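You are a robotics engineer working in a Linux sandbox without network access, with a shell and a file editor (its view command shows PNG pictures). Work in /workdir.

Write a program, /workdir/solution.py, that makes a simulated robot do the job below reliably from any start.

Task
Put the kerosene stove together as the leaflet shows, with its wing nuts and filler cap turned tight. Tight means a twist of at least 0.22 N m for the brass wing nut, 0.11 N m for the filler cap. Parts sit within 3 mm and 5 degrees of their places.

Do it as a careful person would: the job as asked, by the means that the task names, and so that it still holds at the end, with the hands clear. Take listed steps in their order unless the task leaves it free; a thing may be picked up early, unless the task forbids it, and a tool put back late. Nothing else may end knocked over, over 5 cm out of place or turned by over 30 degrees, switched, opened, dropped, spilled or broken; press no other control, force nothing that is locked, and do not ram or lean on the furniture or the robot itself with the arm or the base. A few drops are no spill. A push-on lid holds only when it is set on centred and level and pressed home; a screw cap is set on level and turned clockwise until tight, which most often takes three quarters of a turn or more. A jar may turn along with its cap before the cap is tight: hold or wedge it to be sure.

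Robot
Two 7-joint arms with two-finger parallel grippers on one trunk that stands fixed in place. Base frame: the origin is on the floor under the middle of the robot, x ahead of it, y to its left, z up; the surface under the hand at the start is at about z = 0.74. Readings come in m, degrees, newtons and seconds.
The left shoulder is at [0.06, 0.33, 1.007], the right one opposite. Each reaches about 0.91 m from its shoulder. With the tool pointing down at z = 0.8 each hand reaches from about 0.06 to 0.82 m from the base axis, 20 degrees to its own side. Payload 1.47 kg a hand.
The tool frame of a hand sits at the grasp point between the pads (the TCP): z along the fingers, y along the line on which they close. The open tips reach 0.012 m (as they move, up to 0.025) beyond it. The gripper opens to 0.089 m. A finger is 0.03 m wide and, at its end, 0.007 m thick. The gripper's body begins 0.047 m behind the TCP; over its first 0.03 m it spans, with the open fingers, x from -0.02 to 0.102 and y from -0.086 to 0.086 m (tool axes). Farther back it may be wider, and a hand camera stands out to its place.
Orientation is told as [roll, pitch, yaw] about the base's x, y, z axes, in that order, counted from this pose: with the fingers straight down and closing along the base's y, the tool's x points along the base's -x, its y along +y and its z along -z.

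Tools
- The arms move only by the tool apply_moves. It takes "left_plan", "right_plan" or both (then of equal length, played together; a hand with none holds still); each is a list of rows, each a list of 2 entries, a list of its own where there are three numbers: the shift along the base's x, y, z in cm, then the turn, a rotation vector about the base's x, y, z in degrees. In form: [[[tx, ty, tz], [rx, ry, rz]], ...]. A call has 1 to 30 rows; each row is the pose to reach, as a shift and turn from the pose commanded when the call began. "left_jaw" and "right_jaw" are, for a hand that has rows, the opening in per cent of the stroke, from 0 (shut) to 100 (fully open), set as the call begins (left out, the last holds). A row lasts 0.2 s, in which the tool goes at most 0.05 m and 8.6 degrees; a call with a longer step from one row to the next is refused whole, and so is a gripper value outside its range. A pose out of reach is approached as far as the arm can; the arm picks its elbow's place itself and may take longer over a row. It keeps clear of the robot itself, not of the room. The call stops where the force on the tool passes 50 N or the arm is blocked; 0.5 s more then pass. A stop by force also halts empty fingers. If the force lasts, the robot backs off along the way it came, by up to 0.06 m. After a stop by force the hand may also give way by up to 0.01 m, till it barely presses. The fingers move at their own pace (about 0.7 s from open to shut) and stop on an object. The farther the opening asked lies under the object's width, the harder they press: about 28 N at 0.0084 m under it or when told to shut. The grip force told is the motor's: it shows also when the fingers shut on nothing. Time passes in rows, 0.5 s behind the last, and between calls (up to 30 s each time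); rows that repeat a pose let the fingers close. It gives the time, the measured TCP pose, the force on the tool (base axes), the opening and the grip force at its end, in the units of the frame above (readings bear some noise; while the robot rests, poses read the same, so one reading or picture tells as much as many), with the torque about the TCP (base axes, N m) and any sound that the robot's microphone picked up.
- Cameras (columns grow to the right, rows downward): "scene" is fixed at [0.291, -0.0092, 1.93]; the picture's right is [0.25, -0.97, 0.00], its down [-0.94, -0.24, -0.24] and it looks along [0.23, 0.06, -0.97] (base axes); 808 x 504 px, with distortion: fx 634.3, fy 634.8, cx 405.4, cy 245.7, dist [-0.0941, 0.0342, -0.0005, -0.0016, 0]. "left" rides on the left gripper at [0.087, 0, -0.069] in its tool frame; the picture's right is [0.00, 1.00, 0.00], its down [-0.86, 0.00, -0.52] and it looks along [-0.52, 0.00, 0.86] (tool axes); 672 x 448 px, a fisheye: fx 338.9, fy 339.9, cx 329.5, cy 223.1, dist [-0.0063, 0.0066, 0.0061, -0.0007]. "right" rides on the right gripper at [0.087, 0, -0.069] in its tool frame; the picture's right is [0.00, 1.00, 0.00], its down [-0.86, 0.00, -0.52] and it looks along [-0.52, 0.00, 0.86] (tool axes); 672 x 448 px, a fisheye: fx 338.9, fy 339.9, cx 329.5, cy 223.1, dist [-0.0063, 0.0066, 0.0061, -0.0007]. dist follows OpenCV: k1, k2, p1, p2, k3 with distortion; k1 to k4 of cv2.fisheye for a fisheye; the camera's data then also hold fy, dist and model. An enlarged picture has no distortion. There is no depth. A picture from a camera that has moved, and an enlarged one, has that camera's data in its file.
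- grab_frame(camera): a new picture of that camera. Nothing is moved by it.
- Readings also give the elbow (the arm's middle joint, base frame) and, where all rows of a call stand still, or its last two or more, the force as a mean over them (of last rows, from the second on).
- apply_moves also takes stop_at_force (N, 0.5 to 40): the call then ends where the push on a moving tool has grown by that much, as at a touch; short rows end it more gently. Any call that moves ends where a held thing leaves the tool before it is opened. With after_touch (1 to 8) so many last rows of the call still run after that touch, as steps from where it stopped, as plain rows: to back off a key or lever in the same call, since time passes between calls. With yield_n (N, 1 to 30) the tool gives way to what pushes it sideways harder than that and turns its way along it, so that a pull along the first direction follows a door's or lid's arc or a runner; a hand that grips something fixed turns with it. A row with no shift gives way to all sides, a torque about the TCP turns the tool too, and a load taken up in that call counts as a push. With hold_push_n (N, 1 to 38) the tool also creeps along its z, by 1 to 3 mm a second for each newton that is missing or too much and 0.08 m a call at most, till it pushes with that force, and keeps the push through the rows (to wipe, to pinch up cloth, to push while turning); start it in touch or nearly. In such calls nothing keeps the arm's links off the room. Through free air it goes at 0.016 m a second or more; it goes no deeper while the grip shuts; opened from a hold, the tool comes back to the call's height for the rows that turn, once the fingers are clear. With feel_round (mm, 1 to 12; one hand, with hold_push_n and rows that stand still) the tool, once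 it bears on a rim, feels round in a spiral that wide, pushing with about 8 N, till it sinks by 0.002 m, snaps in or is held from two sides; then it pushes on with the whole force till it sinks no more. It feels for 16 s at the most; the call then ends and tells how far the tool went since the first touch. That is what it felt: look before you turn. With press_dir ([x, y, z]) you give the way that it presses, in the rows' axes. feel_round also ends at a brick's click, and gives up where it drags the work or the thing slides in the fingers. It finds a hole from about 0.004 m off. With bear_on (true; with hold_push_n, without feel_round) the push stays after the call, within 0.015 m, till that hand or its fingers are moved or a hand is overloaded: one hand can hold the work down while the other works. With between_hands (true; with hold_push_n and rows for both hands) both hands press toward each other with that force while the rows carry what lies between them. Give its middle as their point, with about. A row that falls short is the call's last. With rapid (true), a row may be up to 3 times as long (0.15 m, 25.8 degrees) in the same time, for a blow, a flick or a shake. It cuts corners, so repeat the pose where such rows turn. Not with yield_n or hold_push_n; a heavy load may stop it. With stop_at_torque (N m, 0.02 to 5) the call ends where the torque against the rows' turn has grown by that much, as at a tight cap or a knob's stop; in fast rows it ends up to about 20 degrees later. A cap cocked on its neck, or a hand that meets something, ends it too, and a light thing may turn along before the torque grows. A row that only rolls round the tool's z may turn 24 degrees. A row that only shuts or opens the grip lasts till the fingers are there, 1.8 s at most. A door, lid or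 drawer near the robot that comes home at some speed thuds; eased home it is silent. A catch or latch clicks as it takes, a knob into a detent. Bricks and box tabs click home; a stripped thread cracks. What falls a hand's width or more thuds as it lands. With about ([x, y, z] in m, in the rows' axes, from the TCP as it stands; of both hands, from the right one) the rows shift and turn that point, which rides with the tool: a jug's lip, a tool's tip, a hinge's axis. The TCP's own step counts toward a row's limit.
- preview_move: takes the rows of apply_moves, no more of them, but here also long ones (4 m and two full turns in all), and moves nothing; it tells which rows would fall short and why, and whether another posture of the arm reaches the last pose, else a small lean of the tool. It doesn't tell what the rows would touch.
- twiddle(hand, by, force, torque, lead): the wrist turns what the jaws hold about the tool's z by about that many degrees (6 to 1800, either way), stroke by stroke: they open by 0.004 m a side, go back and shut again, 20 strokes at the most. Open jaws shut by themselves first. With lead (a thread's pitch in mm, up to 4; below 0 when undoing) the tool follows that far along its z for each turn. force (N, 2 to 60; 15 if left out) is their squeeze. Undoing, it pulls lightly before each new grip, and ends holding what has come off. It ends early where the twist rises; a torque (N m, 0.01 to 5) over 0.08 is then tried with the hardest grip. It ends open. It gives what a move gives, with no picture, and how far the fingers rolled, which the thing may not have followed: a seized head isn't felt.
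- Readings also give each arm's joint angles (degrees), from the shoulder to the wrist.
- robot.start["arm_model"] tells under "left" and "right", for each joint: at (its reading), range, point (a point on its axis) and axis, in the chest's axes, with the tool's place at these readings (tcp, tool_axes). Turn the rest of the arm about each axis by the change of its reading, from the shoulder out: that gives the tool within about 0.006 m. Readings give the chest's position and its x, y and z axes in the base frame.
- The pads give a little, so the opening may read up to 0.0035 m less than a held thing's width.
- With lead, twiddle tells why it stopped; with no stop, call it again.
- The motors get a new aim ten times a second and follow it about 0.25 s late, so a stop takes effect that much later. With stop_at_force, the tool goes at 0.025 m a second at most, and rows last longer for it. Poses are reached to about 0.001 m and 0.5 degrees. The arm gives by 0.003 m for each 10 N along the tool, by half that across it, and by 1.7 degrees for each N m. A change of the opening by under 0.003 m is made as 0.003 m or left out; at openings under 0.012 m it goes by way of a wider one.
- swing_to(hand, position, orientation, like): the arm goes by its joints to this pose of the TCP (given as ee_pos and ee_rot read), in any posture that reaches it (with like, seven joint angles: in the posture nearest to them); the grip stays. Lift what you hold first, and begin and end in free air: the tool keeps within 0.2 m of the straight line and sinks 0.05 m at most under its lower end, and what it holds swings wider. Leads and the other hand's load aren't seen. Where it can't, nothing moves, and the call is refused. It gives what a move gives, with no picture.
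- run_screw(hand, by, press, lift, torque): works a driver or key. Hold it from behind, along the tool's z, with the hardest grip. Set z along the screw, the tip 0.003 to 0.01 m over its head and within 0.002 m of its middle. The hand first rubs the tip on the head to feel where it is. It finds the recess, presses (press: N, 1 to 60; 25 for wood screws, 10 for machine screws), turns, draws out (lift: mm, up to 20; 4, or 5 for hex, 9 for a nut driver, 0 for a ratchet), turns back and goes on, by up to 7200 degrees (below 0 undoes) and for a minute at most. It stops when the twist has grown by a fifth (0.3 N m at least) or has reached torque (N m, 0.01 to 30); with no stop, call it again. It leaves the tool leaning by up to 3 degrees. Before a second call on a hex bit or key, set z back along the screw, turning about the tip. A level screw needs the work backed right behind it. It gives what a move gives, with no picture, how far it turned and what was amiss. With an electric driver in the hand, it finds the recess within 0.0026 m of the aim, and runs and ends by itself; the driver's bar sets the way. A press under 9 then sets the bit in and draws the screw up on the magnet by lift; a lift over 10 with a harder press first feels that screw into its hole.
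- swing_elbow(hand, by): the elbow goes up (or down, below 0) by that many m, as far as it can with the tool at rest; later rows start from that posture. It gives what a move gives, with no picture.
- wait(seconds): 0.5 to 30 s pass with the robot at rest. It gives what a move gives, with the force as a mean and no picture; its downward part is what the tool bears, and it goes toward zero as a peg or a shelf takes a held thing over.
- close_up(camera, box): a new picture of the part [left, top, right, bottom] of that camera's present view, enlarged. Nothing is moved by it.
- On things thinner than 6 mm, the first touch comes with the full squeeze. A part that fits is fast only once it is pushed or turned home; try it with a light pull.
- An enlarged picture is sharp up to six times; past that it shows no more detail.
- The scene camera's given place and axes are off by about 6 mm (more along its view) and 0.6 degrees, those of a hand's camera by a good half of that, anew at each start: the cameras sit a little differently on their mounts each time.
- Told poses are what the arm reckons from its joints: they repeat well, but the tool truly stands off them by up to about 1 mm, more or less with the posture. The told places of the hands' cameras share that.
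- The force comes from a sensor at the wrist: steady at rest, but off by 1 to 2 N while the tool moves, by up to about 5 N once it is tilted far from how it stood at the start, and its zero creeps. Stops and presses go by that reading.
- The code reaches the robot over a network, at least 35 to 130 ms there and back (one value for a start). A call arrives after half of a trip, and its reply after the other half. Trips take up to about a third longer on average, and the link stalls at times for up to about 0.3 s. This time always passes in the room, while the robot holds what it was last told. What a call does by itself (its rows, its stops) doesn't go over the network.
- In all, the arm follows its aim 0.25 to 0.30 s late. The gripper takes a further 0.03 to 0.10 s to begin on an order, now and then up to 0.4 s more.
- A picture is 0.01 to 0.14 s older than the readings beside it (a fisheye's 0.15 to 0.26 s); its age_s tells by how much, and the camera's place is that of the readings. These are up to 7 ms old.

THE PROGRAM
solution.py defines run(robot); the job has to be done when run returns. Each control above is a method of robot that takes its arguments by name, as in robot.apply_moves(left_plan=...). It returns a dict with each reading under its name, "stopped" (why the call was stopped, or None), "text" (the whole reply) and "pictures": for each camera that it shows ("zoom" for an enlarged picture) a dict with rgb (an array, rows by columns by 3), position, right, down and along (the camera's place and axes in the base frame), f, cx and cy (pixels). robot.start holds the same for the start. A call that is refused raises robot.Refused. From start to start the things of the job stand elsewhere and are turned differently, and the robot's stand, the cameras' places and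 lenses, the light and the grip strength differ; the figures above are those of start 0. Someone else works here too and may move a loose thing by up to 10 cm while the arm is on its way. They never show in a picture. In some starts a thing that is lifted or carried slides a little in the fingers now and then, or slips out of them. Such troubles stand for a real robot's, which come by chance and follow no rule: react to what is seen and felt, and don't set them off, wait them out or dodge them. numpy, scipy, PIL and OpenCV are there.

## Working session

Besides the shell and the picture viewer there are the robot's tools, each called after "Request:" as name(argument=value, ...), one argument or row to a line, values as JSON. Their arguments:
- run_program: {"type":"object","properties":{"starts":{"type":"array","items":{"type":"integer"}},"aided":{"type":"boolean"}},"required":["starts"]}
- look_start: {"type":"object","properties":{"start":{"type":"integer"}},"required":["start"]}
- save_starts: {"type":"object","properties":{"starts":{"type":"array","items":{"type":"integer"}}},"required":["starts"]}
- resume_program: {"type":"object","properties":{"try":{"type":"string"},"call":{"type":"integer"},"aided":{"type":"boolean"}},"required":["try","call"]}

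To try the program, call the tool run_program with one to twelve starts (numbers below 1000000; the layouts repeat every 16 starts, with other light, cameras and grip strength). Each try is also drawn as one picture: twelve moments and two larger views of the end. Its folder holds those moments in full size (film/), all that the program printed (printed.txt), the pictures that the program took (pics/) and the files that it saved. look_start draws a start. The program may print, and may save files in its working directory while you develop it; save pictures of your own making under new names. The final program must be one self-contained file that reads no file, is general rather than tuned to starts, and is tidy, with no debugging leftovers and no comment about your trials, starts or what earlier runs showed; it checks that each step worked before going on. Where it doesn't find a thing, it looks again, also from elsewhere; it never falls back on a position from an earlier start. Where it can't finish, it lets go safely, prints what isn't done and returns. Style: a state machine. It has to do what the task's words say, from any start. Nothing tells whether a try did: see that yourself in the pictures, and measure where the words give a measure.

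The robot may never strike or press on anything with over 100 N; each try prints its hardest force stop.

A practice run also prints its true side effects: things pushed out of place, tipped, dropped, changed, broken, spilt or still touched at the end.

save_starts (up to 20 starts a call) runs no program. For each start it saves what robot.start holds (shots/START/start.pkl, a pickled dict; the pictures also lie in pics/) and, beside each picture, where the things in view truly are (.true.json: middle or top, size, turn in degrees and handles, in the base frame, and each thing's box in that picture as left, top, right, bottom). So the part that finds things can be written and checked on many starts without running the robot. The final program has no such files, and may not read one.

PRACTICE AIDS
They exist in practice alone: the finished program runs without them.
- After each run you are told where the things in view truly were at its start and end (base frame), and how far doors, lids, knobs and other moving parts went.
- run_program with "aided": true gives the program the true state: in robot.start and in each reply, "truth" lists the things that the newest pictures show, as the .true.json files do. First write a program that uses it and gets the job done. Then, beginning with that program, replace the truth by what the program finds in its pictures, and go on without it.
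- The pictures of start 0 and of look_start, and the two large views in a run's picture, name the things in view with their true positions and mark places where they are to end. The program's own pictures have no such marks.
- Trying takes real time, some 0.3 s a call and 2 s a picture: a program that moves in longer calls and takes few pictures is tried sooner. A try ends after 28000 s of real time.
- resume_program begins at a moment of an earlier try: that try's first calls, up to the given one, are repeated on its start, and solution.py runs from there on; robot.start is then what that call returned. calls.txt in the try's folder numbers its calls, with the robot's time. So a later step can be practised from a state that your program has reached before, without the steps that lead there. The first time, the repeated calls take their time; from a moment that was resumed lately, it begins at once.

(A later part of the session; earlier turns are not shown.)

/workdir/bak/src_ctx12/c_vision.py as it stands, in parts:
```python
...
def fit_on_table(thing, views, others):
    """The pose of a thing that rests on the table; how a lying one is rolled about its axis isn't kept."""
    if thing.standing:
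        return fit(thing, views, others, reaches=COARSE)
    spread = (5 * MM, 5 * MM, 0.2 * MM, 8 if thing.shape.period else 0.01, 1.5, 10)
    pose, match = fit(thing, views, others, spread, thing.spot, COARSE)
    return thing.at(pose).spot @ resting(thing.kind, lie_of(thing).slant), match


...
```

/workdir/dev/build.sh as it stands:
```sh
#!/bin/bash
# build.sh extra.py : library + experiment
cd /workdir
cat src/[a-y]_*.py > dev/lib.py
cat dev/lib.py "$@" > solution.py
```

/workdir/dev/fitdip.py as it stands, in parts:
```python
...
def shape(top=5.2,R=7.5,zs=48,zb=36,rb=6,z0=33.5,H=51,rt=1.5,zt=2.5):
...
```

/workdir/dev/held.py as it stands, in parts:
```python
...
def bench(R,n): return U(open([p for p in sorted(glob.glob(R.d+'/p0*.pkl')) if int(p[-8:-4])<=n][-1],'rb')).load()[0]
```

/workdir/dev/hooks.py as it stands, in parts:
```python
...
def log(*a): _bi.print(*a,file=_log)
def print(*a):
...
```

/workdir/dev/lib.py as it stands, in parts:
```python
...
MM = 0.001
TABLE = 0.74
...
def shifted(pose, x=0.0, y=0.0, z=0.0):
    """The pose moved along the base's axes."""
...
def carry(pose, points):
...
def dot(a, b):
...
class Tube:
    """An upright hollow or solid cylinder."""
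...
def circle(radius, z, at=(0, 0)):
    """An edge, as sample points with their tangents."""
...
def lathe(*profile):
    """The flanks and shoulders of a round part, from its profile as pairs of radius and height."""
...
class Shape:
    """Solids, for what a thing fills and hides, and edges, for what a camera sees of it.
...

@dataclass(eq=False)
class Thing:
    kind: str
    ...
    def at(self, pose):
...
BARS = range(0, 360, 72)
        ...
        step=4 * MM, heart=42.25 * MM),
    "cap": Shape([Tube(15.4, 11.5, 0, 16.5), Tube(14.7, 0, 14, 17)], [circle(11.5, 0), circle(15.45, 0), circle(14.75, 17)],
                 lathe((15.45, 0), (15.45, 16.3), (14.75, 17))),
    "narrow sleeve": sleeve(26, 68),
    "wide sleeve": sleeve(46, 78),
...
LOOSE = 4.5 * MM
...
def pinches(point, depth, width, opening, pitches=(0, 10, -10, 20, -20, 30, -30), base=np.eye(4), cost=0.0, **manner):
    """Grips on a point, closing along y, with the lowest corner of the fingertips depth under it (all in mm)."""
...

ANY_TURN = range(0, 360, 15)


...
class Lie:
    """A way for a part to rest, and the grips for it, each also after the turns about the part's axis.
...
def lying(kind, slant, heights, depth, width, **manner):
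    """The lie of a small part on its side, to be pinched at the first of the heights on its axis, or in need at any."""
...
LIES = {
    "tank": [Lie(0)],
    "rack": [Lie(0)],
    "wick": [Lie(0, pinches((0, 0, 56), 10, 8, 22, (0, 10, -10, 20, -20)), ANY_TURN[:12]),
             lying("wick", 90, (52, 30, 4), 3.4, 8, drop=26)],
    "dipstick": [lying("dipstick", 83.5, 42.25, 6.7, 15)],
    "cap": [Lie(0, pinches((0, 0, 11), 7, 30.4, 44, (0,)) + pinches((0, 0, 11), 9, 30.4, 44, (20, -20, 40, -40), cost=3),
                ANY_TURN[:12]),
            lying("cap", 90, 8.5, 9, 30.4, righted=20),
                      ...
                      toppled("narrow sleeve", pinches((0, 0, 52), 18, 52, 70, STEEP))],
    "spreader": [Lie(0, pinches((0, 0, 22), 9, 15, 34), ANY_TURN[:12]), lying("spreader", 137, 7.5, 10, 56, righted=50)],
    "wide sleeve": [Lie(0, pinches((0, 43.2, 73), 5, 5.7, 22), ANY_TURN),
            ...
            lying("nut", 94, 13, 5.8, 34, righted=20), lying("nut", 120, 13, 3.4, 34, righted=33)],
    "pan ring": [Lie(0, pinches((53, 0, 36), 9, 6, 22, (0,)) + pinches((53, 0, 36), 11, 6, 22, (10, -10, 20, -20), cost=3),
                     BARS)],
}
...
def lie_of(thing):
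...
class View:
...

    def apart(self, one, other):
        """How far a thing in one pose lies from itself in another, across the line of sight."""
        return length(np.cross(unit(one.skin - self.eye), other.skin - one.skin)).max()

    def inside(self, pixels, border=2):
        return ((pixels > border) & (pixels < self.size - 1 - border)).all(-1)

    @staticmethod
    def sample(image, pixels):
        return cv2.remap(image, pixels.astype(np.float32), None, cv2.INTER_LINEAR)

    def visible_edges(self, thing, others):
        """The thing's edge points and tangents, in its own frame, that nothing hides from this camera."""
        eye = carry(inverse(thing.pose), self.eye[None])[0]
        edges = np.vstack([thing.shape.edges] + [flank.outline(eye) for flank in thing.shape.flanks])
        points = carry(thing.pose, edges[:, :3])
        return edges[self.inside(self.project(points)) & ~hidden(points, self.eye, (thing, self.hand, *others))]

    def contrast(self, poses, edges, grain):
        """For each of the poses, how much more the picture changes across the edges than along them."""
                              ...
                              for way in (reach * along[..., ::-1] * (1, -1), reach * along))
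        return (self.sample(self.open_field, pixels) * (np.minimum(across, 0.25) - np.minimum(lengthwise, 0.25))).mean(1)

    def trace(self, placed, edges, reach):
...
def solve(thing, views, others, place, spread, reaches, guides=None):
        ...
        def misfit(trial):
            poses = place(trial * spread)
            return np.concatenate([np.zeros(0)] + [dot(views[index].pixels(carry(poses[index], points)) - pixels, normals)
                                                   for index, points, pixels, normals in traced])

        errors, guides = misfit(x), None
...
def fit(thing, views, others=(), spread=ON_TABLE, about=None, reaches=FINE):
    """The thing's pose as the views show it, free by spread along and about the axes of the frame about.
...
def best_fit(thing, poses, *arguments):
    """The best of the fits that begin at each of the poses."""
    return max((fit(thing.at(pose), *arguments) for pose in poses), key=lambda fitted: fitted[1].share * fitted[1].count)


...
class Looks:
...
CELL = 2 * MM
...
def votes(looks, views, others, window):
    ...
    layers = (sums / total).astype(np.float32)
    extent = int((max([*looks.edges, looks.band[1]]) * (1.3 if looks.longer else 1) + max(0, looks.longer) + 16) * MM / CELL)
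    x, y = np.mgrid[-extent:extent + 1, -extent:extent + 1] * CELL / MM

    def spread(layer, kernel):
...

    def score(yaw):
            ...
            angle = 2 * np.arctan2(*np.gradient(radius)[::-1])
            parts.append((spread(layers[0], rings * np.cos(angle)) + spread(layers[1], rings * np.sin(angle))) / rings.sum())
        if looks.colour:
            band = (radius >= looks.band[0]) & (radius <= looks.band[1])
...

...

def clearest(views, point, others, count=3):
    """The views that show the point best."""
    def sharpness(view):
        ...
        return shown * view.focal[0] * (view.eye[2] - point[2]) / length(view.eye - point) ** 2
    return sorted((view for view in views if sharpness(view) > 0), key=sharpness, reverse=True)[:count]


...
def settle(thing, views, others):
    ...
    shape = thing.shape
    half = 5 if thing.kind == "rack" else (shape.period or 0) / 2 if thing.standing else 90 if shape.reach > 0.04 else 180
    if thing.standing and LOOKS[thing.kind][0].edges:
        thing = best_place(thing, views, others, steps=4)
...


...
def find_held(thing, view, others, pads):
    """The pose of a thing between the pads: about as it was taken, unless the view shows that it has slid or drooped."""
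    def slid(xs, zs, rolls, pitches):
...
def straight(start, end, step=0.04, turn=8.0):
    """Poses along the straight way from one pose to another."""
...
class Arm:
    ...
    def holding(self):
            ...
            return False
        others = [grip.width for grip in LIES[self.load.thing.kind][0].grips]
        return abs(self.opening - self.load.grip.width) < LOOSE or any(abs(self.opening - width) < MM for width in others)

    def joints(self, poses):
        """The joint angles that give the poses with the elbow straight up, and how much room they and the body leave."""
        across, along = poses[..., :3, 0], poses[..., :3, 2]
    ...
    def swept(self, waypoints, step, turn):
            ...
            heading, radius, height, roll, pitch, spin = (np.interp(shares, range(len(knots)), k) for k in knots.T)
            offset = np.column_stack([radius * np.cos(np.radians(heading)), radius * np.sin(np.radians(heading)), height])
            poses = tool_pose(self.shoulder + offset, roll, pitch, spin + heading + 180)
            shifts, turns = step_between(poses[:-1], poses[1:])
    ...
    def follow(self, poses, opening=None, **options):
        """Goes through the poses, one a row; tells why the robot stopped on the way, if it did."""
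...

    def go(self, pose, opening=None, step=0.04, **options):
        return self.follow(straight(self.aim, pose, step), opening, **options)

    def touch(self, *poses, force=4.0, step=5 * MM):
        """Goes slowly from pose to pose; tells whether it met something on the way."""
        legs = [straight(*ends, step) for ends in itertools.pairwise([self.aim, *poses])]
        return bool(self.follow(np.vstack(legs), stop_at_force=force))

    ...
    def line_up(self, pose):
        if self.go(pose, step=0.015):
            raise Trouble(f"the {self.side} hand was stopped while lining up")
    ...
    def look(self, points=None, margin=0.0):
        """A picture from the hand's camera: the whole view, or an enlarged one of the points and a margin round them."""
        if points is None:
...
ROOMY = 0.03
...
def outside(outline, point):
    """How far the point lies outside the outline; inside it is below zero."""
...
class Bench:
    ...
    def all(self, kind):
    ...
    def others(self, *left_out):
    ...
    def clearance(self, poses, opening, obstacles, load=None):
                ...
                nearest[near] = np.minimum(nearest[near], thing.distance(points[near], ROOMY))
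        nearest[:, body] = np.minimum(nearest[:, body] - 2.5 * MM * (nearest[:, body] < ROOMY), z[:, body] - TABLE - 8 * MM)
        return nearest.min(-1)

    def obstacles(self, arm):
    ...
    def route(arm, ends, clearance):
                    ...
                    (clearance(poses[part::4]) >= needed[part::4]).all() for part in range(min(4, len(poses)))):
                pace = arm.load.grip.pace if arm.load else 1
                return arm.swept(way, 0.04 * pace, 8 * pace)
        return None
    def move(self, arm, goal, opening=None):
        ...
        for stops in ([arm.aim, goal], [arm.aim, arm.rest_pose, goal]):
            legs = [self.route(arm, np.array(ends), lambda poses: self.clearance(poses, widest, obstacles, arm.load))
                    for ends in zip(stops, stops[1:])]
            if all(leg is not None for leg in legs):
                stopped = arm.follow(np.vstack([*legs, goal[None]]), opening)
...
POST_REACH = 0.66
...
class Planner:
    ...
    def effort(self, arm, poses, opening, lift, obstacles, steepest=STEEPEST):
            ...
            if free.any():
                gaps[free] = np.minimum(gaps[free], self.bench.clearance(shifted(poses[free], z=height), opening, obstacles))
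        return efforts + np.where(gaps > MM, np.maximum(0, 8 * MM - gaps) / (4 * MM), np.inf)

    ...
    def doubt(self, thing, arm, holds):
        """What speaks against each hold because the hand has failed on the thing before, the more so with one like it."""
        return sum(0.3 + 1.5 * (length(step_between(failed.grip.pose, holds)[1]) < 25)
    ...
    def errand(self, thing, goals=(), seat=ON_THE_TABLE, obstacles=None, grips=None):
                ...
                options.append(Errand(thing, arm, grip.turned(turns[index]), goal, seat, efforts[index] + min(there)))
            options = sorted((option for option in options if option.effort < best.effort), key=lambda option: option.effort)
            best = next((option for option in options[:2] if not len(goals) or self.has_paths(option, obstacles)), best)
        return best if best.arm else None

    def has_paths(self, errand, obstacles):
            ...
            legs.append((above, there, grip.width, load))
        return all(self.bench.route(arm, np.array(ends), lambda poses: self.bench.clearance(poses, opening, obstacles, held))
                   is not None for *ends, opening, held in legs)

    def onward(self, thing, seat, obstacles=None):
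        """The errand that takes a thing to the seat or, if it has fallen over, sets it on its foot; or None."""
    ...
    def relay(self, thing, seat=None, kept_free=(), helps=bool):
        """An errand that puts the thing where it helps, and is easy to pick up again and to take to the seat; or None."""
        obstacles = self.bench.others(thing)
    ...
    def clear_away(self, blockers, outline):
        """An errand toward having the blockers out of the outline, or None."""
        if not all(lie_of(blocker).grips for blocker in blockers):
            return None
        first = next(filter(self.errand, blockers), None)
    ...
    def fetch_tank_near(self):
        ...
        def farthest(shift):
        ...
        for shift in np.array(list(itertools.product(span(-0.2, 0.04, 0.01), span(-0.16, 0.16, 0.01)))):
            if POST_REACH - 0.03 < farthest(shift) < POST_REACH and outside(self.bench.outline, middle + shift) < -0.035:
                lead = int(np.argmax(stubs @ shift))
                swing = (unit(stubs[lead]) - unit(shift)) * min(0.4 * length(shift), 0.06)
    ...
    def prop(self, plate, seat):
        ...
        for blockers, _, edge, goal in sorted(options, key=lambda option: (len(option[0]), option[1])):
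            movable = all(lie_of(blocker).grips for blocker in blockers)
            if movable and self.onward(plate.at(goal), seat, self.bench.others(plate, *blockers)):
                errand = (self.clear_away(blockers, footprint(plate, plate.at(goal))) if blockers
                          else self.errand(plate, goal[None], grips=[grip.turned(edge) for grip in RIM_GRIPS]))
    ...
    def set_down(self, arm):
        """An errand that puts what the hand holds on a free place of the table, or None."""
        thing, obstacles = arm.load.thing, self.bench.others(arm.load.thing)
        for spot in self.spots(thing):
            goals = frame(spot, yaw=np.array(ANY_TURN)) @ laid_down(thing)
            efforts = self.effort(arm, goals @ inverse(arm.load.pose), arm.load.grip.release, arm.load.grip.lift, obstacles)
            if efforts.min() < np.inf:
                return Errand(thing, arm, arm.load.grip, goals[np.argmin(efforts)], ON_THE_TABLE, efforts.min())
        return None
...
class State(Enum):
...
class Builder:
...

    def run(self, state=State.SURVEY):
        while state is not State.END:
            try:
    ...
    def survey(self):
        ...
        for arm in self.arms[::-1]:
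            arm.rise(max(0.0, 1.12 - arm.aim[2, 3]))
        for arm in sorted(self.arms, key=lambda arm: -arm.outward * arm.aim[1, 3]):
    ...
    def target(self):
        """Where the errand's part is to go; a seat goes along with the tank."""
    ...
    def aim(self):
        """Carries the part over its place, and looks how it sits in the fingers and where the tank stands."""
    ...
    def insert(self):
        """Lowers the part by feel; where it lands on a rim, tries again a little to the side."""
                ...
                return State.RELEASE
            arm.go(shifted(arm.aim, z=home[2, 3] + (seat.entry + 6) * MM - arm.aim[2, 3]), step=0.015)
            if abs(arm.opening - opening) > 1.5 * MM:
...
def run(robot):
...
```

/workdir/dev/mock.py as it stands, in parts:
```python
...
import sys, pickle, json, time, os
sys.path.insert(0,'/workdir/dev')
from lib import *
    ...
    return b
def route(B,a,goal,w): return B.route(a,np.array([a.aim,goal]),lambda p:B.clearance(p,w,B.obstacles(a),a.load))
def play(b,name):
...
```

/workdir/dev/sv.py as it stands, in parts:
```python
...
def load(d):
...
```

```bash
cd /workdir && cat > /tmp/ed5.py <<'EOF'
import sys; sys.path.insert(0,'/workdir/dev'); from ed import *
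sub(P,'''    "cap": Shape([Tube(15.4, 11.5, 0, 16.5), Tube(14.7, 0, 14, 17)], [circle(11.5, 0), circle(15.45, 0), circle(14.75, 17)],
                 lathe((15.45, 0), (15.45, 16.3), (14.75, 17))),''','''    "cap": Shape(
        [Tube(15.4, 11.5, 0, 16.5), Tube(14.7, 0, 14, 17)], [circle(11.5, 0), circle(15.45, 0), circle(14.75, 17)],
        lathe((15.45, 0), (15.45, 16.3), (14.75, 17))),''')
sub(P,'''    "cap": [Lie(0, pinches((0, 0, 11), 7, 30.4, 44, (0,)) + pinches((0, 0, 11), 9, 30.4, 44, (20, -20, 40, -40), cost=3),
                ANY_TURN[:12]),''','''    "cap": [Lie(0, pinches((0, 0, 11), 7, 30.4, 44, (0,))
                + pinches((0, 0, 11), 9, 30.4, 44, (20, -20, 40, -40), cost=3), ANY_TURN[:12]),''')
sub(P,'''ANY_TURN[:12]), lying("spreader", 137, 7.5, 10, 56, righted=50)],''','''ANY_TURN[:12]),
                 lying("spreader", 137, 7.5, 10, 56, righted=50)],''')
sub(P,'''    "pan ring": [Lie(0, pinches((53, 0, 36), 9, 6, 22, (0,)) + pinches((53, 0, 36), 11, 6, 22, (10, -10, 20, -20), cost=3),
                     BARS)],''','''    "pan ring": [Lie(0, pinches((53, 0, 36), 9, 6, 22, (0,))
                     + pinches((53, 0, 36), 11, 6, 22, (10, -10, 20, -20), cost=3), BARS)],''')
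sub(P,'ANY_TURN = range(0, 360, 15)\n','ANY_TURN, HALF_TURN = range(0, 360, 15), range(0, 180, 15)\n')
sub(P,'ANY_TURN[:12]','HALF_TURN',0)

sub(V,'''        return (self.sample(self.open_field, pixels) * (np.minimum(across, 0.25) - np.minimum(lengthwise, 0.25))).mean(1)
''','''        excess = np.minimum(across, 0.25) - np.minimum(lengthwise, 0.25)
        return (self.sample(self.open_field, pixels) * excess).mean(1)
''')
sub(V,'''            return np.concatenate([np.zeros(0)] + [dot(views[index].pixels(carry(poses[index], points)) - pixels, normals)
                                                   for index, points, pixels, normals in traced])
''','''            return np.concatenate([[]] + [dot(views[index].pixels(carry(poses[index], points)) - pixels, normals)
                                          for index, points, pixels, normals in traced])
''')
sub(V,'''    return max((fit(thing.at(pose), *arguments) for pose in poses), key=lambda fitted: fitted[1].share * fitted[1].count)
''','''    fits = [fit(thing.at(pose), *arguments) for pose in poses]
    return max(fits, key=lambda fitted: fitted[1].share * fitted[1].count)
''')
sub(V,'''    extent = int((max([*looks.edges, looks.band[1]]) * (1.3 if looks.longer else 1) + max(0, looks.longer) + 16) * MM / CELL)
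''','''    widest = max([*looks.edges, looks.band[1]]) * (1.3 if looks.longer else 1) + max(0, looks.longer)
    extent = int((widest + 16) * MM / CELL)
''')
sub(V,'''            parts.append((spread(layers[0], rings * np.cos(angle)) + spread(layers[1], rings * np.sin(angle))) / rings.sum())
''','''            aligned = spread(layers[0], rings * np.cos(angle)) + spread(layers[1], rings * np.sin(angle))
            parts.append(aligned / rings.sum())
''')
sub(V,'''    half = 5 if thing.kind == "rack" else (shape.period or 0) / 2 if thing.standing else 90 if shape.reach > 0.04 else 180
''','''    if thing.standing:
        half = 5 if thing.kind == "rack" else (shape.period or 0) / 2
    else:
        half = 90 if shape.reach > 0.04 else 180
''')
sub(V,'''"""The pose of a thing between the pads: about as it was taken, unless the view shows that it has slid or drooped."""''','''"""The pose of a thing between the pads: as it was taken, unless the view shows that it has slid or drooped."""''')
sub(A,'''        others = [grip.width for grip in LIES[self.load.thing.kind][0].grips]
        return abs(self.opening - self.load.grip.width) < LOOSE or any(abs(self.opening - width) < MM for width in others)
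''','''        return (abs(self.opening - self.load.grip.width) < LOOSE
                or any(abs(self.opening - grip.width) < MM for grip in LIES[self.load.thing.kind][0].grips))
''')
sub(A,'''"""The joint angles that give the poses with the elbow straight up, and how much room they and the body leave."""''','''"""The joint angles that give the poses with the elbow straight up, and the room that joints and body leave."""''')
sub(A,'''            offset = np.column_stack([radius * np.cos(np.radians(heading)), radius * np.sin(np.radians(heading)), height])
''','''            offset = np.c_[radius * np.cos(np.radians(heading)), radius * np.sin(np.radians(heading)), height]
''')
sub(A,'''"""A picture from the hand's camera: the whole view, or an enlarged one of the points and a margin round them."""''','''"""A picture from the hand's camera: the whole view, or an enlarged one of the points with a margin."""''')
sub(B,'''        nearest[:, body] = np.minimum(nearest[:, body] - 2.5 * MM * (nearest[:, body] < ROOMY), z[:, body] - TABLE - 8 * MM)
''','''        nearest[:, body] -= 2.5 * MM * (nearest[:, body] < ROOMY)
        nearest[:, body] = np.minimum(nearest[:, body], z[:, body] - TABLE - 8 * MM)
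''')
sub(L,'''                gaps[free] = np.minimum(gaps[free], self.bench.clearance(shifted(poses[free], z=height), opening, obstacles))
''','''                raised = shifted(poses[free], z=height)
                gaps[free] = np.minimum(gaps[free], self.bench.clearance(raised, opening, obstacles))
''')
sub(L,'''"""What speaks against each hold because the hand has failed on the thing before, the more so with one like it."""''','''"""What speaks against each hold because the hand has failed on the thing, the more so with a like hold."""''')
sub(L,'''            options = sorted((option for option in options if option.effort < best.effort), key=lambda option: option.effort)
            best = next((option for option in options[:2] if not len(goals) or self.has_paths(option, obstacles)), best)
''','''            options.sort(key=lambda option: option.effort)
            better = [option for option in options[:2] if option.effort < best.effort]
            best = next((option for option in better if not len(goals) or self.has_paths(option, obstacles)), best)
''')
sub(L,'''        return all(self.bench.route(arm, np.array(ends), lambda poses: self.bench.clearance(poses, opening, obstacles, held))
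                   is not None for *ends, opening, held in legs)
''','''        return all(self.bench.route(arm, np.array(ends), opening, obstacles, held) is not None
                   for *ends, opening, held in legs)
''')
sub(B,'''    @staticmethod
    def route(arm, ends, clearance):
        """The rows of a way from one end to the other, up, across and down, or None if none is free."""
''','''    def route(self, arm, ends, opening, obstacles, load):
        """The rows of a way from one end to the other, up, across and down, or None if none is free."""
        clearance = functools.partial(self.clearance, opening=opening, obstacles=obstacles, load=load)
''')
sub(B,'''                pace = arm.load.grip.pace if arm.load else 1
''','''                pace = load.grip.pace if load else 1
''')
sub(B,'''            legs = [self.route(arm, np.array(ends), lambda poses: self.clearance(poses, widest, obstacles, arm.load))
                    for ends in zip(stops, stops[1:])]
''','''            legs = [self.route(arm, np.array(ends), widest, obstacles, arm.load) for ends in itertools.pairwise(stops)]
''')
sub('dev/mock.py','B.route(a,np.array([a.aim,goal]),lambda p:B.clearance(p,w,B.obstacles(a),a.load))','B.route(a,np.array([a.aim,goal]),w,B.obstacles(a),a.load)')
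sub(L,'''"""An errand that puts the thing where it helps, and is easy to pick up again and to take to the seat; or None."""''','''"""An errand that puts the thing where it helps, and is easy to pick up and to take to the seat; or None."""''')
sub(L,'''            if POST_REACH - 0.03 < farthest(shift) < POST_REACH and outside(self.bench.outline, middle + shift) < -0.035:
''','''            if 0 < POST_REACH - farthest(shift) < 0.03 and outside(self.bench.outline, middle + shift) < -0.035:
''')
sub(L,'''        thing, obstacles = arm.load.thing, self.bench.others(arm.load.thing)
''','''        thing, grip, obstacles = arm.load.thing, arm.load.grip, self.bench.others(arm.load.thing)
''')
sub(L,'''arm.load.grip.release, arm.load.grip.lift, obstacles)''','''grip.release, grip.lift, obstacles)''')
sub(L,'''Errand(thing, arm, arm.load.grip, goals''','''Errand(thing, arm, grip, goals''')
sub(L,'''            movable = all(lie_of(blocker).grips for blocker in blockers)
            if movable and self.onward(plate.at(goal), seat, self.bench.others(plate, *blockers)):
''','''            if movable(blockers) and self.onward(plate.at(goal), seat, self.bench.others(plate, *blockers)):
''')
sub(L,'''        if not all(lie_of(blocker).grips for blocker in blockers):
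''','''        if not movable(blockers):
''')
sub(L,'''@dataclass
class Errand:''','''def movable(things):
    return all(lie_of(thing).grips for thing in things)


@dataclass
class Errand:''')
EOF
python /tmp/ed5.py && dev/build.sh dev/hooks.py && awk 'length>120{print FILENAME":"FNR": "$0}' src/*.py; cat > /tmp/unused.py <<'EOF'
import ast,re,collections
src=open('/workdir/dev/lib.py').read(); t=ast.parse(src)
names=collections.Counter(n.id for n in ast.walk(t) if isinstance(n,ast.Name) and isinstance(n.ctx,ast.Load))
attrs=collections.Counter(n.attr for n in ast.walk(t) if isinstance(n,ast.Attribute) and isinstance(n.ctx,ast.Load))
for n in ast.walk(t):
    if isinstance(n,(ast.FunctionDef,ast.ClassDef)) and not names[n.name] and not attrs[n.name]: print('def',n.name,end='; ')
    if isinstance(n,ast.Attribute) and isinstance(n.ctx,ast.Store) and not attrs[n.attr]: print('attr',n.attr,end='; ')
    if isinstance(n,ast.AnnAssign) and not attrs[n.target.id]: print('field',n.target.id,end='; ')
    if isinstance(n,ast.FunctionDef):
        loads={m.id for m in ast.walk(n) if isinstance(m,ast.Name) and isinstance(m.ctx,ast.Load)}
        for a in n.args.args+n.args.kwonlyargs:
            if a.arg not in loads: print('arg',n.name,a.arg,end='; ')
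        for m in ast.walk(n):
            if isinstance(m,ast.Name) and isinstance(m.ctx,ast.Store) and m.id not in loads and m.id!='_': print('local',n.name,m.id,end='; ')
for n in t.body:
    if isinstance(n,ast.Assign):
        for m in ast.walk(n):
            if isinstance(m,ast.Name) and isinstance(m.ctx,ast.Store) and not names[m.id]: print('global',m.id,end='; ')
# default args never passed
calls=collections.defaultdict(list)
for n in ast.walk(t):
    if isinstance(n,ast.Call): calls[getattr(n.func,'id',getattr(n.func,'attr',None))].append(n)
print()
for n in ast.walk(t):
    if isinstance(n,ast.FunctionDef) and n.name!='__init__':
        args=[a.arg for a in n.args.args if a.arg!='self']
        for i,a in list(enumerate(args))[len(args)-len(n.args.defaults):]+[(99,k.arg) for k in n.args.kwonlyargs]:
            if not any(len(c.args)>i or any(k.arg in(a,None) for k in c.keywords) or (i<99 and any(isinstance(x,ast.Starred) for x in c.args)) for c in calls[n.name]): print('default',n.name,a,end='; ')
EOF
python /tmp/unused.py
```

```text
def __init__; def __init__; def __init__; def __init__; def __init__; def __init__; def __init__; def __init__; def __init__; def __init__; def __init__; def survey; def seek; def plan; def fetch; def pick; def slide; def insert; def check; def tighten; def recover; def finish; 
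default clearest count; default go opening; default touch force; default clearance load; default run state; 
```

```bash
cd /workdir && grep -n "\.go(" src/*.py | cut -c1-140; cat > /tmp/ed6.py <<'EOF'
import sys; sys.path.insert(0,'/workdir/dev'); from ed import *
sub(V,'''def clearest(views, point, others, count=3):
    """The views that show the point best."""''','''def clearest(views, point, others):
    """The three views that show the point best."""''')
sub(V,'key=sharpness, reverse=True)[:count]','key=sharpness, reverse=True)[:3]')
sub(A,'''    def go(self, pose, opening=None, step=0.04, **options):
        return self.follow(straight(self.aim, pose, step), opening, **options)

    def touch(self, *poses, force=4.0, step=5 * MM):''','''    def go(self, pose):
        return self.follow(straight(self.aim, pose, 0.015))

    def touch(self, *poses, step=5 * MM):''')
sub(A,'stop_at_force=force))','stop_at_force=4.0))')
sub(A,'self.go(pose, step=0.015)','self.go(pose)')
sub(T,' - arm.aim[2, 3]), step=0.015)',' - arm.aim[2, 3]))')
sub(T,'''    def run(self, state=State.SURVEY):
''','''    def run(self):
        state = State.SURVEY
''')
EOF
python /tmp/ed6.py && dev/build.sh dev/hooks.py && cd dev && timeout 200 python mock.py 0 3 | cut -c1-420; grep "^0 \|^3 " /tmp/mock.txt | cut -c1-420
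```

```text
src/d_arm.py:180:        if self.go(pose, step=0.015):
src/g_task.py:386:            arm.go(shifted(arm.aim, z=home[2, 3] + (seat.entry + 6) * MM - arm.aim[2, 3]), step=0.015)
0 wick:l1.0 wick:l1.3 wick:l1.5/10° wick:l1.7 wick:l1.9 wick:l1.7/10° dips:l10.1/30°>54° cap:r0.8(r75) narr:l0.2 spre:r3.2/20° wide:r4.8/10° chim:l1.5 [nut:r2.3 by 231] [plat:l2.4>8° by 66] plat:l0.9/23°>17° nut:l1.7(l220) nut:l1.7/10°(l220) nut:l1.9(l220) pan :l0.0
3 [cap:r1.5 by 368] [nut:r7.3/20° by 598] [nut:r4.4/20° by 458] [tank:l1.5 by 43] [tank:l1.5 by 40] [tank:l1.5 by 40] wick:l0.8 wick:l0.8 wick:l0.8 wick:l0.8 wick:l0.8 wick:l0.8 dips:l9.3/30°>54° cap:r1.9(l75) narr:r2.9/20° spre:r3.5/20° wide:r4.9/10° chim:l1.5 [plat:l1.5>8° by 87] plat:l2.6/25°>17° nut:l6.5/20°(l220) nut:r6.4/20°(l220) nut:r1.5/10°(l220) pan :r6.4/20°
0 wick:l1.0 wick:l1.3 wick:l1.5/10° wick:l1.7 wick:l1.9 wick:l1.7/10° dips:l10.1/30°>54° cap:r0.8(r75) narr:l0.2 spre:r3.2/20° wide:r4.8/10° chim:l1.5 [nut:r2.3 cpu3 by 231] [plat:l2.4>8° by 66] plat:l0.9/23°>17° nut:l1.7(l220) nut:l1.7/10°(l220) nut:l1.9(l220) pan :l0.0
3 [cap:r1.5 cpu6 by 368] [nut:r7.3/20° cpu65 by 598] [nut:r4.4/20° cpu127 by 458] [tank:l1.5 cpu8 by 43] [tank:l1.5 cpu7 by 40] [tank:l1.5 cpu6 by 40] wick:l0.8 wick:l0.8 wick:l0.8 wick:l0.8 wick:l0.8 wick:l0.8 dips:l9.3/30°>54° cap:r1.9(l75) narr:r2.9/20° spre:r3.5/20° wide:r4.9/10° chim:l1.5 [plat:l1.5>8° cpu5 by 87] plat:l2.6/25°>17° cpu5 nut:l6.5/20° cpu10(l220) nut:r6.4/20° cpu5(l220) nut:r1.5/10°(l220) pan :r6.
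```

```bash
cd /workdir && python - <<'EOF'
import glob,re,collections
d=collections.defaultdict(list)
for f in sorted(glob.glob('runs/0[345]*/log.txt')):
    L=[l for l in open(f) if ' confirm ' in l]
    cur=None
    for l in L:
        m=re.match(r'\s*(\S+) confirm (.*?) M\((.*?),(\d+)\)',l)
        if not m: continue
        if m[1] in('find_lie','find_near'): cur=[]; d[m[2]].append((f[5:16],cur))
        elif cur is not None: cur.append((float(m[3]),int(m[4])))
for k,v in d.items():
    acc=[(max(c for s,c in cur),n) for n,cur in v if cur and min([s for s,c in cur if c>=8] or [0])>=0.55]
    print(k,len(v),sorted(c for c,n in acc))
EOF
```

```text
nut 67 [34, 101, 108, 119, 127, 127, 129, 129, 130, 130, 132, 132, 135, 137, 137, 138, 140, 141, 141, 142, 142, 144, 149, 150, 158, 167, 169, 174, 175]
narrow sleeve 52 [89, 132, 137, 142, 146, 151]
wick 25 [20, 27, 70, 73]
spreader 7 [80, 83, 84, 85]
wide sleeve 19 [135, 150, 152, 181, 194]
chimney 8 []
dipstick 5 [68, 73, 90]
cap 5 [85, 89, 91, 110]
plate 6 [395, 405, 420, 454]
tank 1 [1092]
```

```bash
cd /workdir && cat dev/build.sh && dev/build.sh && wc solution.py && python -c "import ast;ast.parse(open('solution.py').read())" && diff -r src bak/src_050 | head -300
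```

```text
#!/bin/bash
# build.sh extra.py : library + experiment
cd /workdir
cat src/[a-y]_*.py > dev/lib.py
cat dev/lib.py "$@" > solution.py
  2479  15011 123681 solution.py
diff -r src/b_parts.py bak/src_050/b_parts.py
49,51c49,50
<     "cap": Shape(
<         [Tube(15.4, 11.5, 0, 16.5), Tube(14.7, 0, 14, 17)], [circle(11.5, 0), circle(15.45, 0), circle(14.75, 17)],
<         lathe((15.45, 0), (15.45, 16.3), (14.75, 17))),
---
>     "cap": Shape([Tube(15.4, 11.5, 0, 16.5), Tube(14.7, 0, 14, 17)], [circle(11.5, 0), circle(15.45, 0), circle(14.75, 17)],
>                  lathe((15.45, 0), (15.45, 16.3), (14.75, 17))),
155c154
< ANY_TURN, HALF_TURN = range(0, 360, 15), range(0, 180, 15)
---
> ANY_TURN = range(0, 360, 15)
203c202
<     "wick": [Lie(0, pinches((0, 0, 56), 10, 8, 22, (0, 10, -10, 20, -20)), HALF_TURN),
---
>     "wick": [Lie(0, pinches((0, 0, 56), 10, 8, 22, (0, 10, -10, 20, -20)), ANY_TURN[:12]),
206,207c205,206
<     "cap": [Lie(0, pinches((0, 0, 11), 7, 30.4, 44, (0,))
<                 + pinches((0, 0, 11), 9, 30.4, 44, (20, -20, 40, -40), cost=3), HALF_TURN),
---
>     "cap": [Lie(0, pinches((0, 0, 11), 7, 30.4, 44, (0,)) + pinches((0, 0, 11), 9, 30.4, 44, (20, -20, 40, -40), cost=3),
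>                 ANY_TURN[:12]),
210c209
<     "narrow sleeve": [Lie(0, pinches((0, 0, 58), 12, 52, 70), HALF_TURN),
---
>     "narrow sleeve": [Lie(0, pinches((0, 0, 58), 12, 52, 70), ANY_TURN[:12]),
212,213c211
<     "spreader": [Lie(0, pinches((0, 0, 22), 9, 15, 34), HALF_TURN),
<                  lying("spreader", 137, 7.5, 10, 56, righted=50)],
---
>     "spreader": [Lie(0, pinches((0, 0, 22), 9, 15, 34), ANY_TURN[:12]), lying("spreader", 137, 7.5, 10, 56, righted=50)],
225,226c223,224
<     "pan ring": [Lie(0, pinches((53, 0, 36), 9, 6, 22, (0,))
<                      + pinches((53, 0, 36), 11, 6, 22, (10, -10, 20, -20), cost=3), BARS)],
---
>     "pan ring": [Lie(0, pinches((53, 0, 36), 9, 6, 22, (0,)) + pinches((53, 0, 36), 11, 6, 22, (10, -10, 20, -20), cost=3),
>                      BARS)],
diff -r src/c_vision.py bak/src_050/c_vision.py
77,78c77
<         excess = np.minimum(across, 0.25) - np.minimum(lengthwise, 0.25)
<         return (self.sample(self.open_field, pixels) * excess).mean(1)
---
>         return (self.sample(self.open_field, pixels) * (np.minimum(across, 0.25) - np.minimum(lengthwise, 0.25))).mean(1)
130,131c129,130
<             return np.concatenate([[]] + [dot(views[index].pixels(carry(poses[index], points)) - pixels, normals)
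<                                           for index, points, pixels, normals in traced])
---
>             return np.concatenate([np.zeros(0)] + [dot(views[index].pixels(carry(poses[index], points)) - pixels, normals)
>                                                    for index, points, pixels, normals in traced])
174,175c173
<     fits = [fit(thing.at(pose), *arguments) for pose in poses]
<     return max(fits, key=lambda fitted: fitted[1].share * fitted[1].count)
---
>     return max((fit(thing.at(pose), *arguments) for pose in poses), key=lambda fitted: fitted[1].share * fitted[1].count)
306,307c304
<     widest = max([*looks.edges, looks.band[1]]) * (1.3 if looks.longer else 1) + max(0, looks.longer)
<     extent = int((widest + 16) * MM / CELL)
---
>     extent = int((max([*looks.edges, looks.band[1]]) * (1.3 if looks.longer else 1) + max(0, looks.longer) + 16) * MM / CELL)
320,321c317
<             aligned = spread(layers[0], rings * np.cos(angle)) + spread(layers[1], rings * np.sin(angle))
<             parts.append(aligned / rings.sum())
---
>             parts.append((spread(layers[0], rings * np.cos(angle)) + spread(layers[1], rings * np.sin(angle))) / rings.sum())
333,334c329,330
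< def clearest(views, point, others):
<     """The three views that show the point best."""
---
> def clearest(views, point, others, count=3):
>     """The views that show the point best."""
340c336
<     return sorted((view for view in views if sharpness(view) > 0), key=sharpness, reverse=True)[:3]
---
>     return sorted((view for view in views if sharpness(view) > 0), key=sharpness, reverse=True)[:count]
376,379c372
<     if thing.standing:
<         half = 5 if thing.kind == "rack" else (shape.period or 0) / 2
<     else:
<         half = 90 if shape.reach > 0.04 else 180
---
>     half = 5 if thing.kind == "rack" else (shape.period or 0) / 2 if thing.standing else 90 if shape.reach > 0.04 else 180
453c446
<     """The pose of a thing between the pads: as it was taken, unless the view shows that it has slid or drooped."""
---
>     """The pose of a thing between the pads: about as it was taken, unless the view shows that it has slid or drooped."""
diff -r src/d_arm.py bak/src_050/d_arm.py
78,79c78,79
<         return (abs(self.opening - self.load.grip.width) < LOOSE
<                 or any(abs(self.opening - grip.width) < MM for grip in LIES[self.load.thing.kind][0].grips))
---
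>         others = [grip.width for grip in LIES[self.load.thing.kind][0].grips]
>         return abs(self.opening - self.load.grip.width) < LOOSE or any(abs(self.opening - width) < MM for width in others)
82c82
<         """The joint angles that give the poses with the elbow straight up, and the room that joints and body leave."""
---
>         """The joint angles that give the poses with the elbow straight up, and how much room they and the body leave."""
128c128
<             offset = np.c_[radius * np.cos(np.radians(heading)), radius * np.sin(np.radians(heading)), height]
---
>             offset = np.column_stack([radius * np.cos(np.radians(heading)), radius * np.sin(np.radians(heading)), height])
168,169c168,169
<     def go(self, pose):
<         return self.follow(straight(self.aim, pose, 0.015))
---
>     def go(self, pose, opening=None, step=0.04, **options):
>         return self.follow(straight(self.aim, pose, step), opening, **options)
171c171
<     def touch(self, *poses, step=5 * MM):
---
>     def touch(self, *poses, force=4.0, step=5 * MM):
174c174
<         return bool(self.follow(np.vstack(legs), stop_at_force=4.0))
---
>         return bool(self.follow(np.vstack(legs), stop_at_force=force))
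180c180
<         if self.go(pose):
---
>         if self.go(pose, step=0.015):
216c216
<         """A picture from the hand's camera: the whole view, or an enlarged one of the points with a margin."""
---
>         """A picture from the hand's camera: the whole view, or an enlarged one of the points and a margin round them."""
diff -r src/e_bench.py bak/src_050/e_bench.py
88,89c88
<         nearest[:, body] -= 2.5 * MM * (nearest[:, body] < ROOMY)
<         nearest[:, body] = np.minimum(nearest[:, body], z[:, body] - TABLE - 8 * MM)
---
>         nearest[:, body] = np.minimum(nearest[:, body] - 2.5 * MM * (nearest[:, body] < ROOMY), z[:, body] - TABLE - 8 * MM)
95c94,95
<     def route(self, arm, ends, opening, obstacles, load):
---
>     @staticmethod
>     def route(arm, ends, clearance):
97d96
<         clearance = functools.partial(self.clearance, opening=opening, obstacles=obstacles, load=load)
118c117
<                 pace = load.grip.pace if load else 1
---
>                 pace = arm.load.grip.pace if arm.load else 1
126c125,126
<             legs = [self.route(arm, np.array(ends), widest, obstacles, arm.load) for ends in itertools.pairwise(stops)]
---
>             legs = [self.route(arm, np.array(ends), lambda poses: self.clearance(poses, widest, obstacles, arm.load))
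>                     for ends in zip(stops, stops[1:])]
diff -r src/f_planner.py bak/src_050/f_planner.py
20,23d19
< def movable(things):
<     return all(lie_of(thing).grips for thing in things)
< 
< 
52,53c48
<                 raised = shifted(poses[free], z=height)
<                 gaps[free] = np.minimum(gaps[free], self.bench.clearance(raised, opening, obstacles))
---
>                 gaps[free] = np.minimum(gaps[free], self.bench.clearance(shifted(poses[free], z=height), opening, obstacles))
65c60
<         """What speaks against each hold because the hand has failed on the thing, the more so with a like hold."""
---
>         """What speaks against each hold because the hand has failed on the thing before, the more so with one like it."""
95,97c90,91
<             options.sort(key=lambda option: option.effort)
<             better = [option for option in options[:2] if option.effort < best.effort]
<             best = next((option for option in better if not len(goals) or self.has_paths(option, obstacles)), best)
---
>             options = sorted((option for option in options if option.effort < best.effort), key=lambda option: option.effort)
>             best = next((option for option in options[:2] if not len(goals) or self.has_paths(option, obstacles)), best)
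109,110c103,104
<         return all(self.bench.route(arm, np.array(ends), opening, obstacles, held) is not None
<                    for *ends, opening, held in legs)
---
>         return all(self.bench.route(arm, np.array(ends), lambda poses: self.bench.clearance(poses, opening, obstacles, held))
>                    is not None for *ends, opening, held in legs)
158c152
<         """An errand that puts the thing where it helps, and is easy to pick up and to take to the seat; or None."""
---
>         """An errand that puts the thing where it helps, and is easy to pick up again and to take to the seat; or None."""
177c171
<         if not movable(blockers):
---
>         if not all(lie_of(blocker).grips for blocker in blockers):
199c193
<             if 0 < POST_REACH - farthest(shift) < 0.03 and outside(self.bench.outline, middle + shift) < -0.035:
---
>             if POST_REACH - 0.03 < farthest(shift) < POST_REACH and outside(self.bench.outline, middle + shift) < -0.035:
256c250,251
<             if movable(blockers) and self.onward(plate.at(goal), seat, self.bench.others(plate, *blockers)):
---
>             movable = all(lie_of(blocker).grips for blocker in blockers)
>             if movable and self.onward(plate.at(goal), seat, self.bench.others(plate, *blockers)):
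302c297
<         thing, grip, obstacles = arm.load.thing, arm.load.grip, self.bench.others(arm.load.thing)
---
>         thing, obstacles = arm.load.thing, self.bench.others(arm.load.thing)
305c300
<             efforts = self.effort(arm, goals @ inverse(arm.load.pose), grip.release, grip.lift, obstacles)
---
>             efforts = self.effort(arm, goals @ inverse(arm.load.pose), arm.load.grip.release, arm.load.grip.lift, obstacles)
307c302
<                 return Errand(thing, arm, grip, goals[np.argmin(efforts)], ON_THE_TABLE, efforts.min())
---
>                 return Errand(thing, arm, arm.load.grip, goals[np.argmin(efforts)], ON_THE_TABLE, efforts.min())
diff -r src/g_task.py bak/src_050/g_task.py
50,51c50
<     def run(self):
<         state = State.SURVEY
---
>     def run(self, state=State.SURVEY):
151,152c150
<         enough = any(match.count > 0.3 * len(view.visible_edges(thing, [])) for match, view in zip(matches, views))
<         return poorest >= PLAIN and enough and not overlaps(thing, self.bench.things)
---
>         return poorest >= PLAIN and not overlaps(thing, self.bench.things)
235,240c233,238
<             near = length(thing.position[:2] - point[:2]) < 0.12 + thing.shape.radius
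<             pose = self.locate(thing, view) if near and view.inside(view.project(thing.middle)) else None
<             if pose is not None and length(thing.at(pose).middle - thing.middle) > max(6 * MM, thing.shape.reach / 12):
<                 print(f"The {thing.kind} stands elsewhere now.")
<                 self.bench.put(thing, pose)
<                 moved = True
---
>             if length(thing.position[:2] - point[:2]) < 0.12 + thing.shape.radius and view.inside(view.project(thing.middle)):
>                 pose = self.locate(thing, view)
>                 if pose is not None and length(thing.at(pose).middle - thing.middle) > 6 * MM:
>                     print(f"The {thing.kind} stands elsewhere now.")
>                     self.bench.put(thing, pose)
>                     moved = True
387c385
<             arm.go(shifted(arm.aim, z=home[2, 3] + (seat.entry + 6) * MM - arm.aim[2, 3]))
---
>             arm.go(shifted(arm.aim, z=home[2, 3] + (seat.entry + 6) * MM - arm.aim[2, 3]), step=0.015)
409,410c407
<         caught = seat.drop is not None and length(arm.reading("wrist_torque") - torque) > 0.28
<         return not caught and (not touched or height() < seat.inside)
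---
>         return height() < seat.inside if touched else length(arm.reading("wrist_torque") - torque) < 0.28
554c551
<                 if self.errand.seat is not ON_THE_TABLE and length(thing.position[:2] - self.target[:2, 3]) < 5 * MM:
---
>                 if length(thing.position[:2] - self.target[:2, 3]) < 5 * MM:
```

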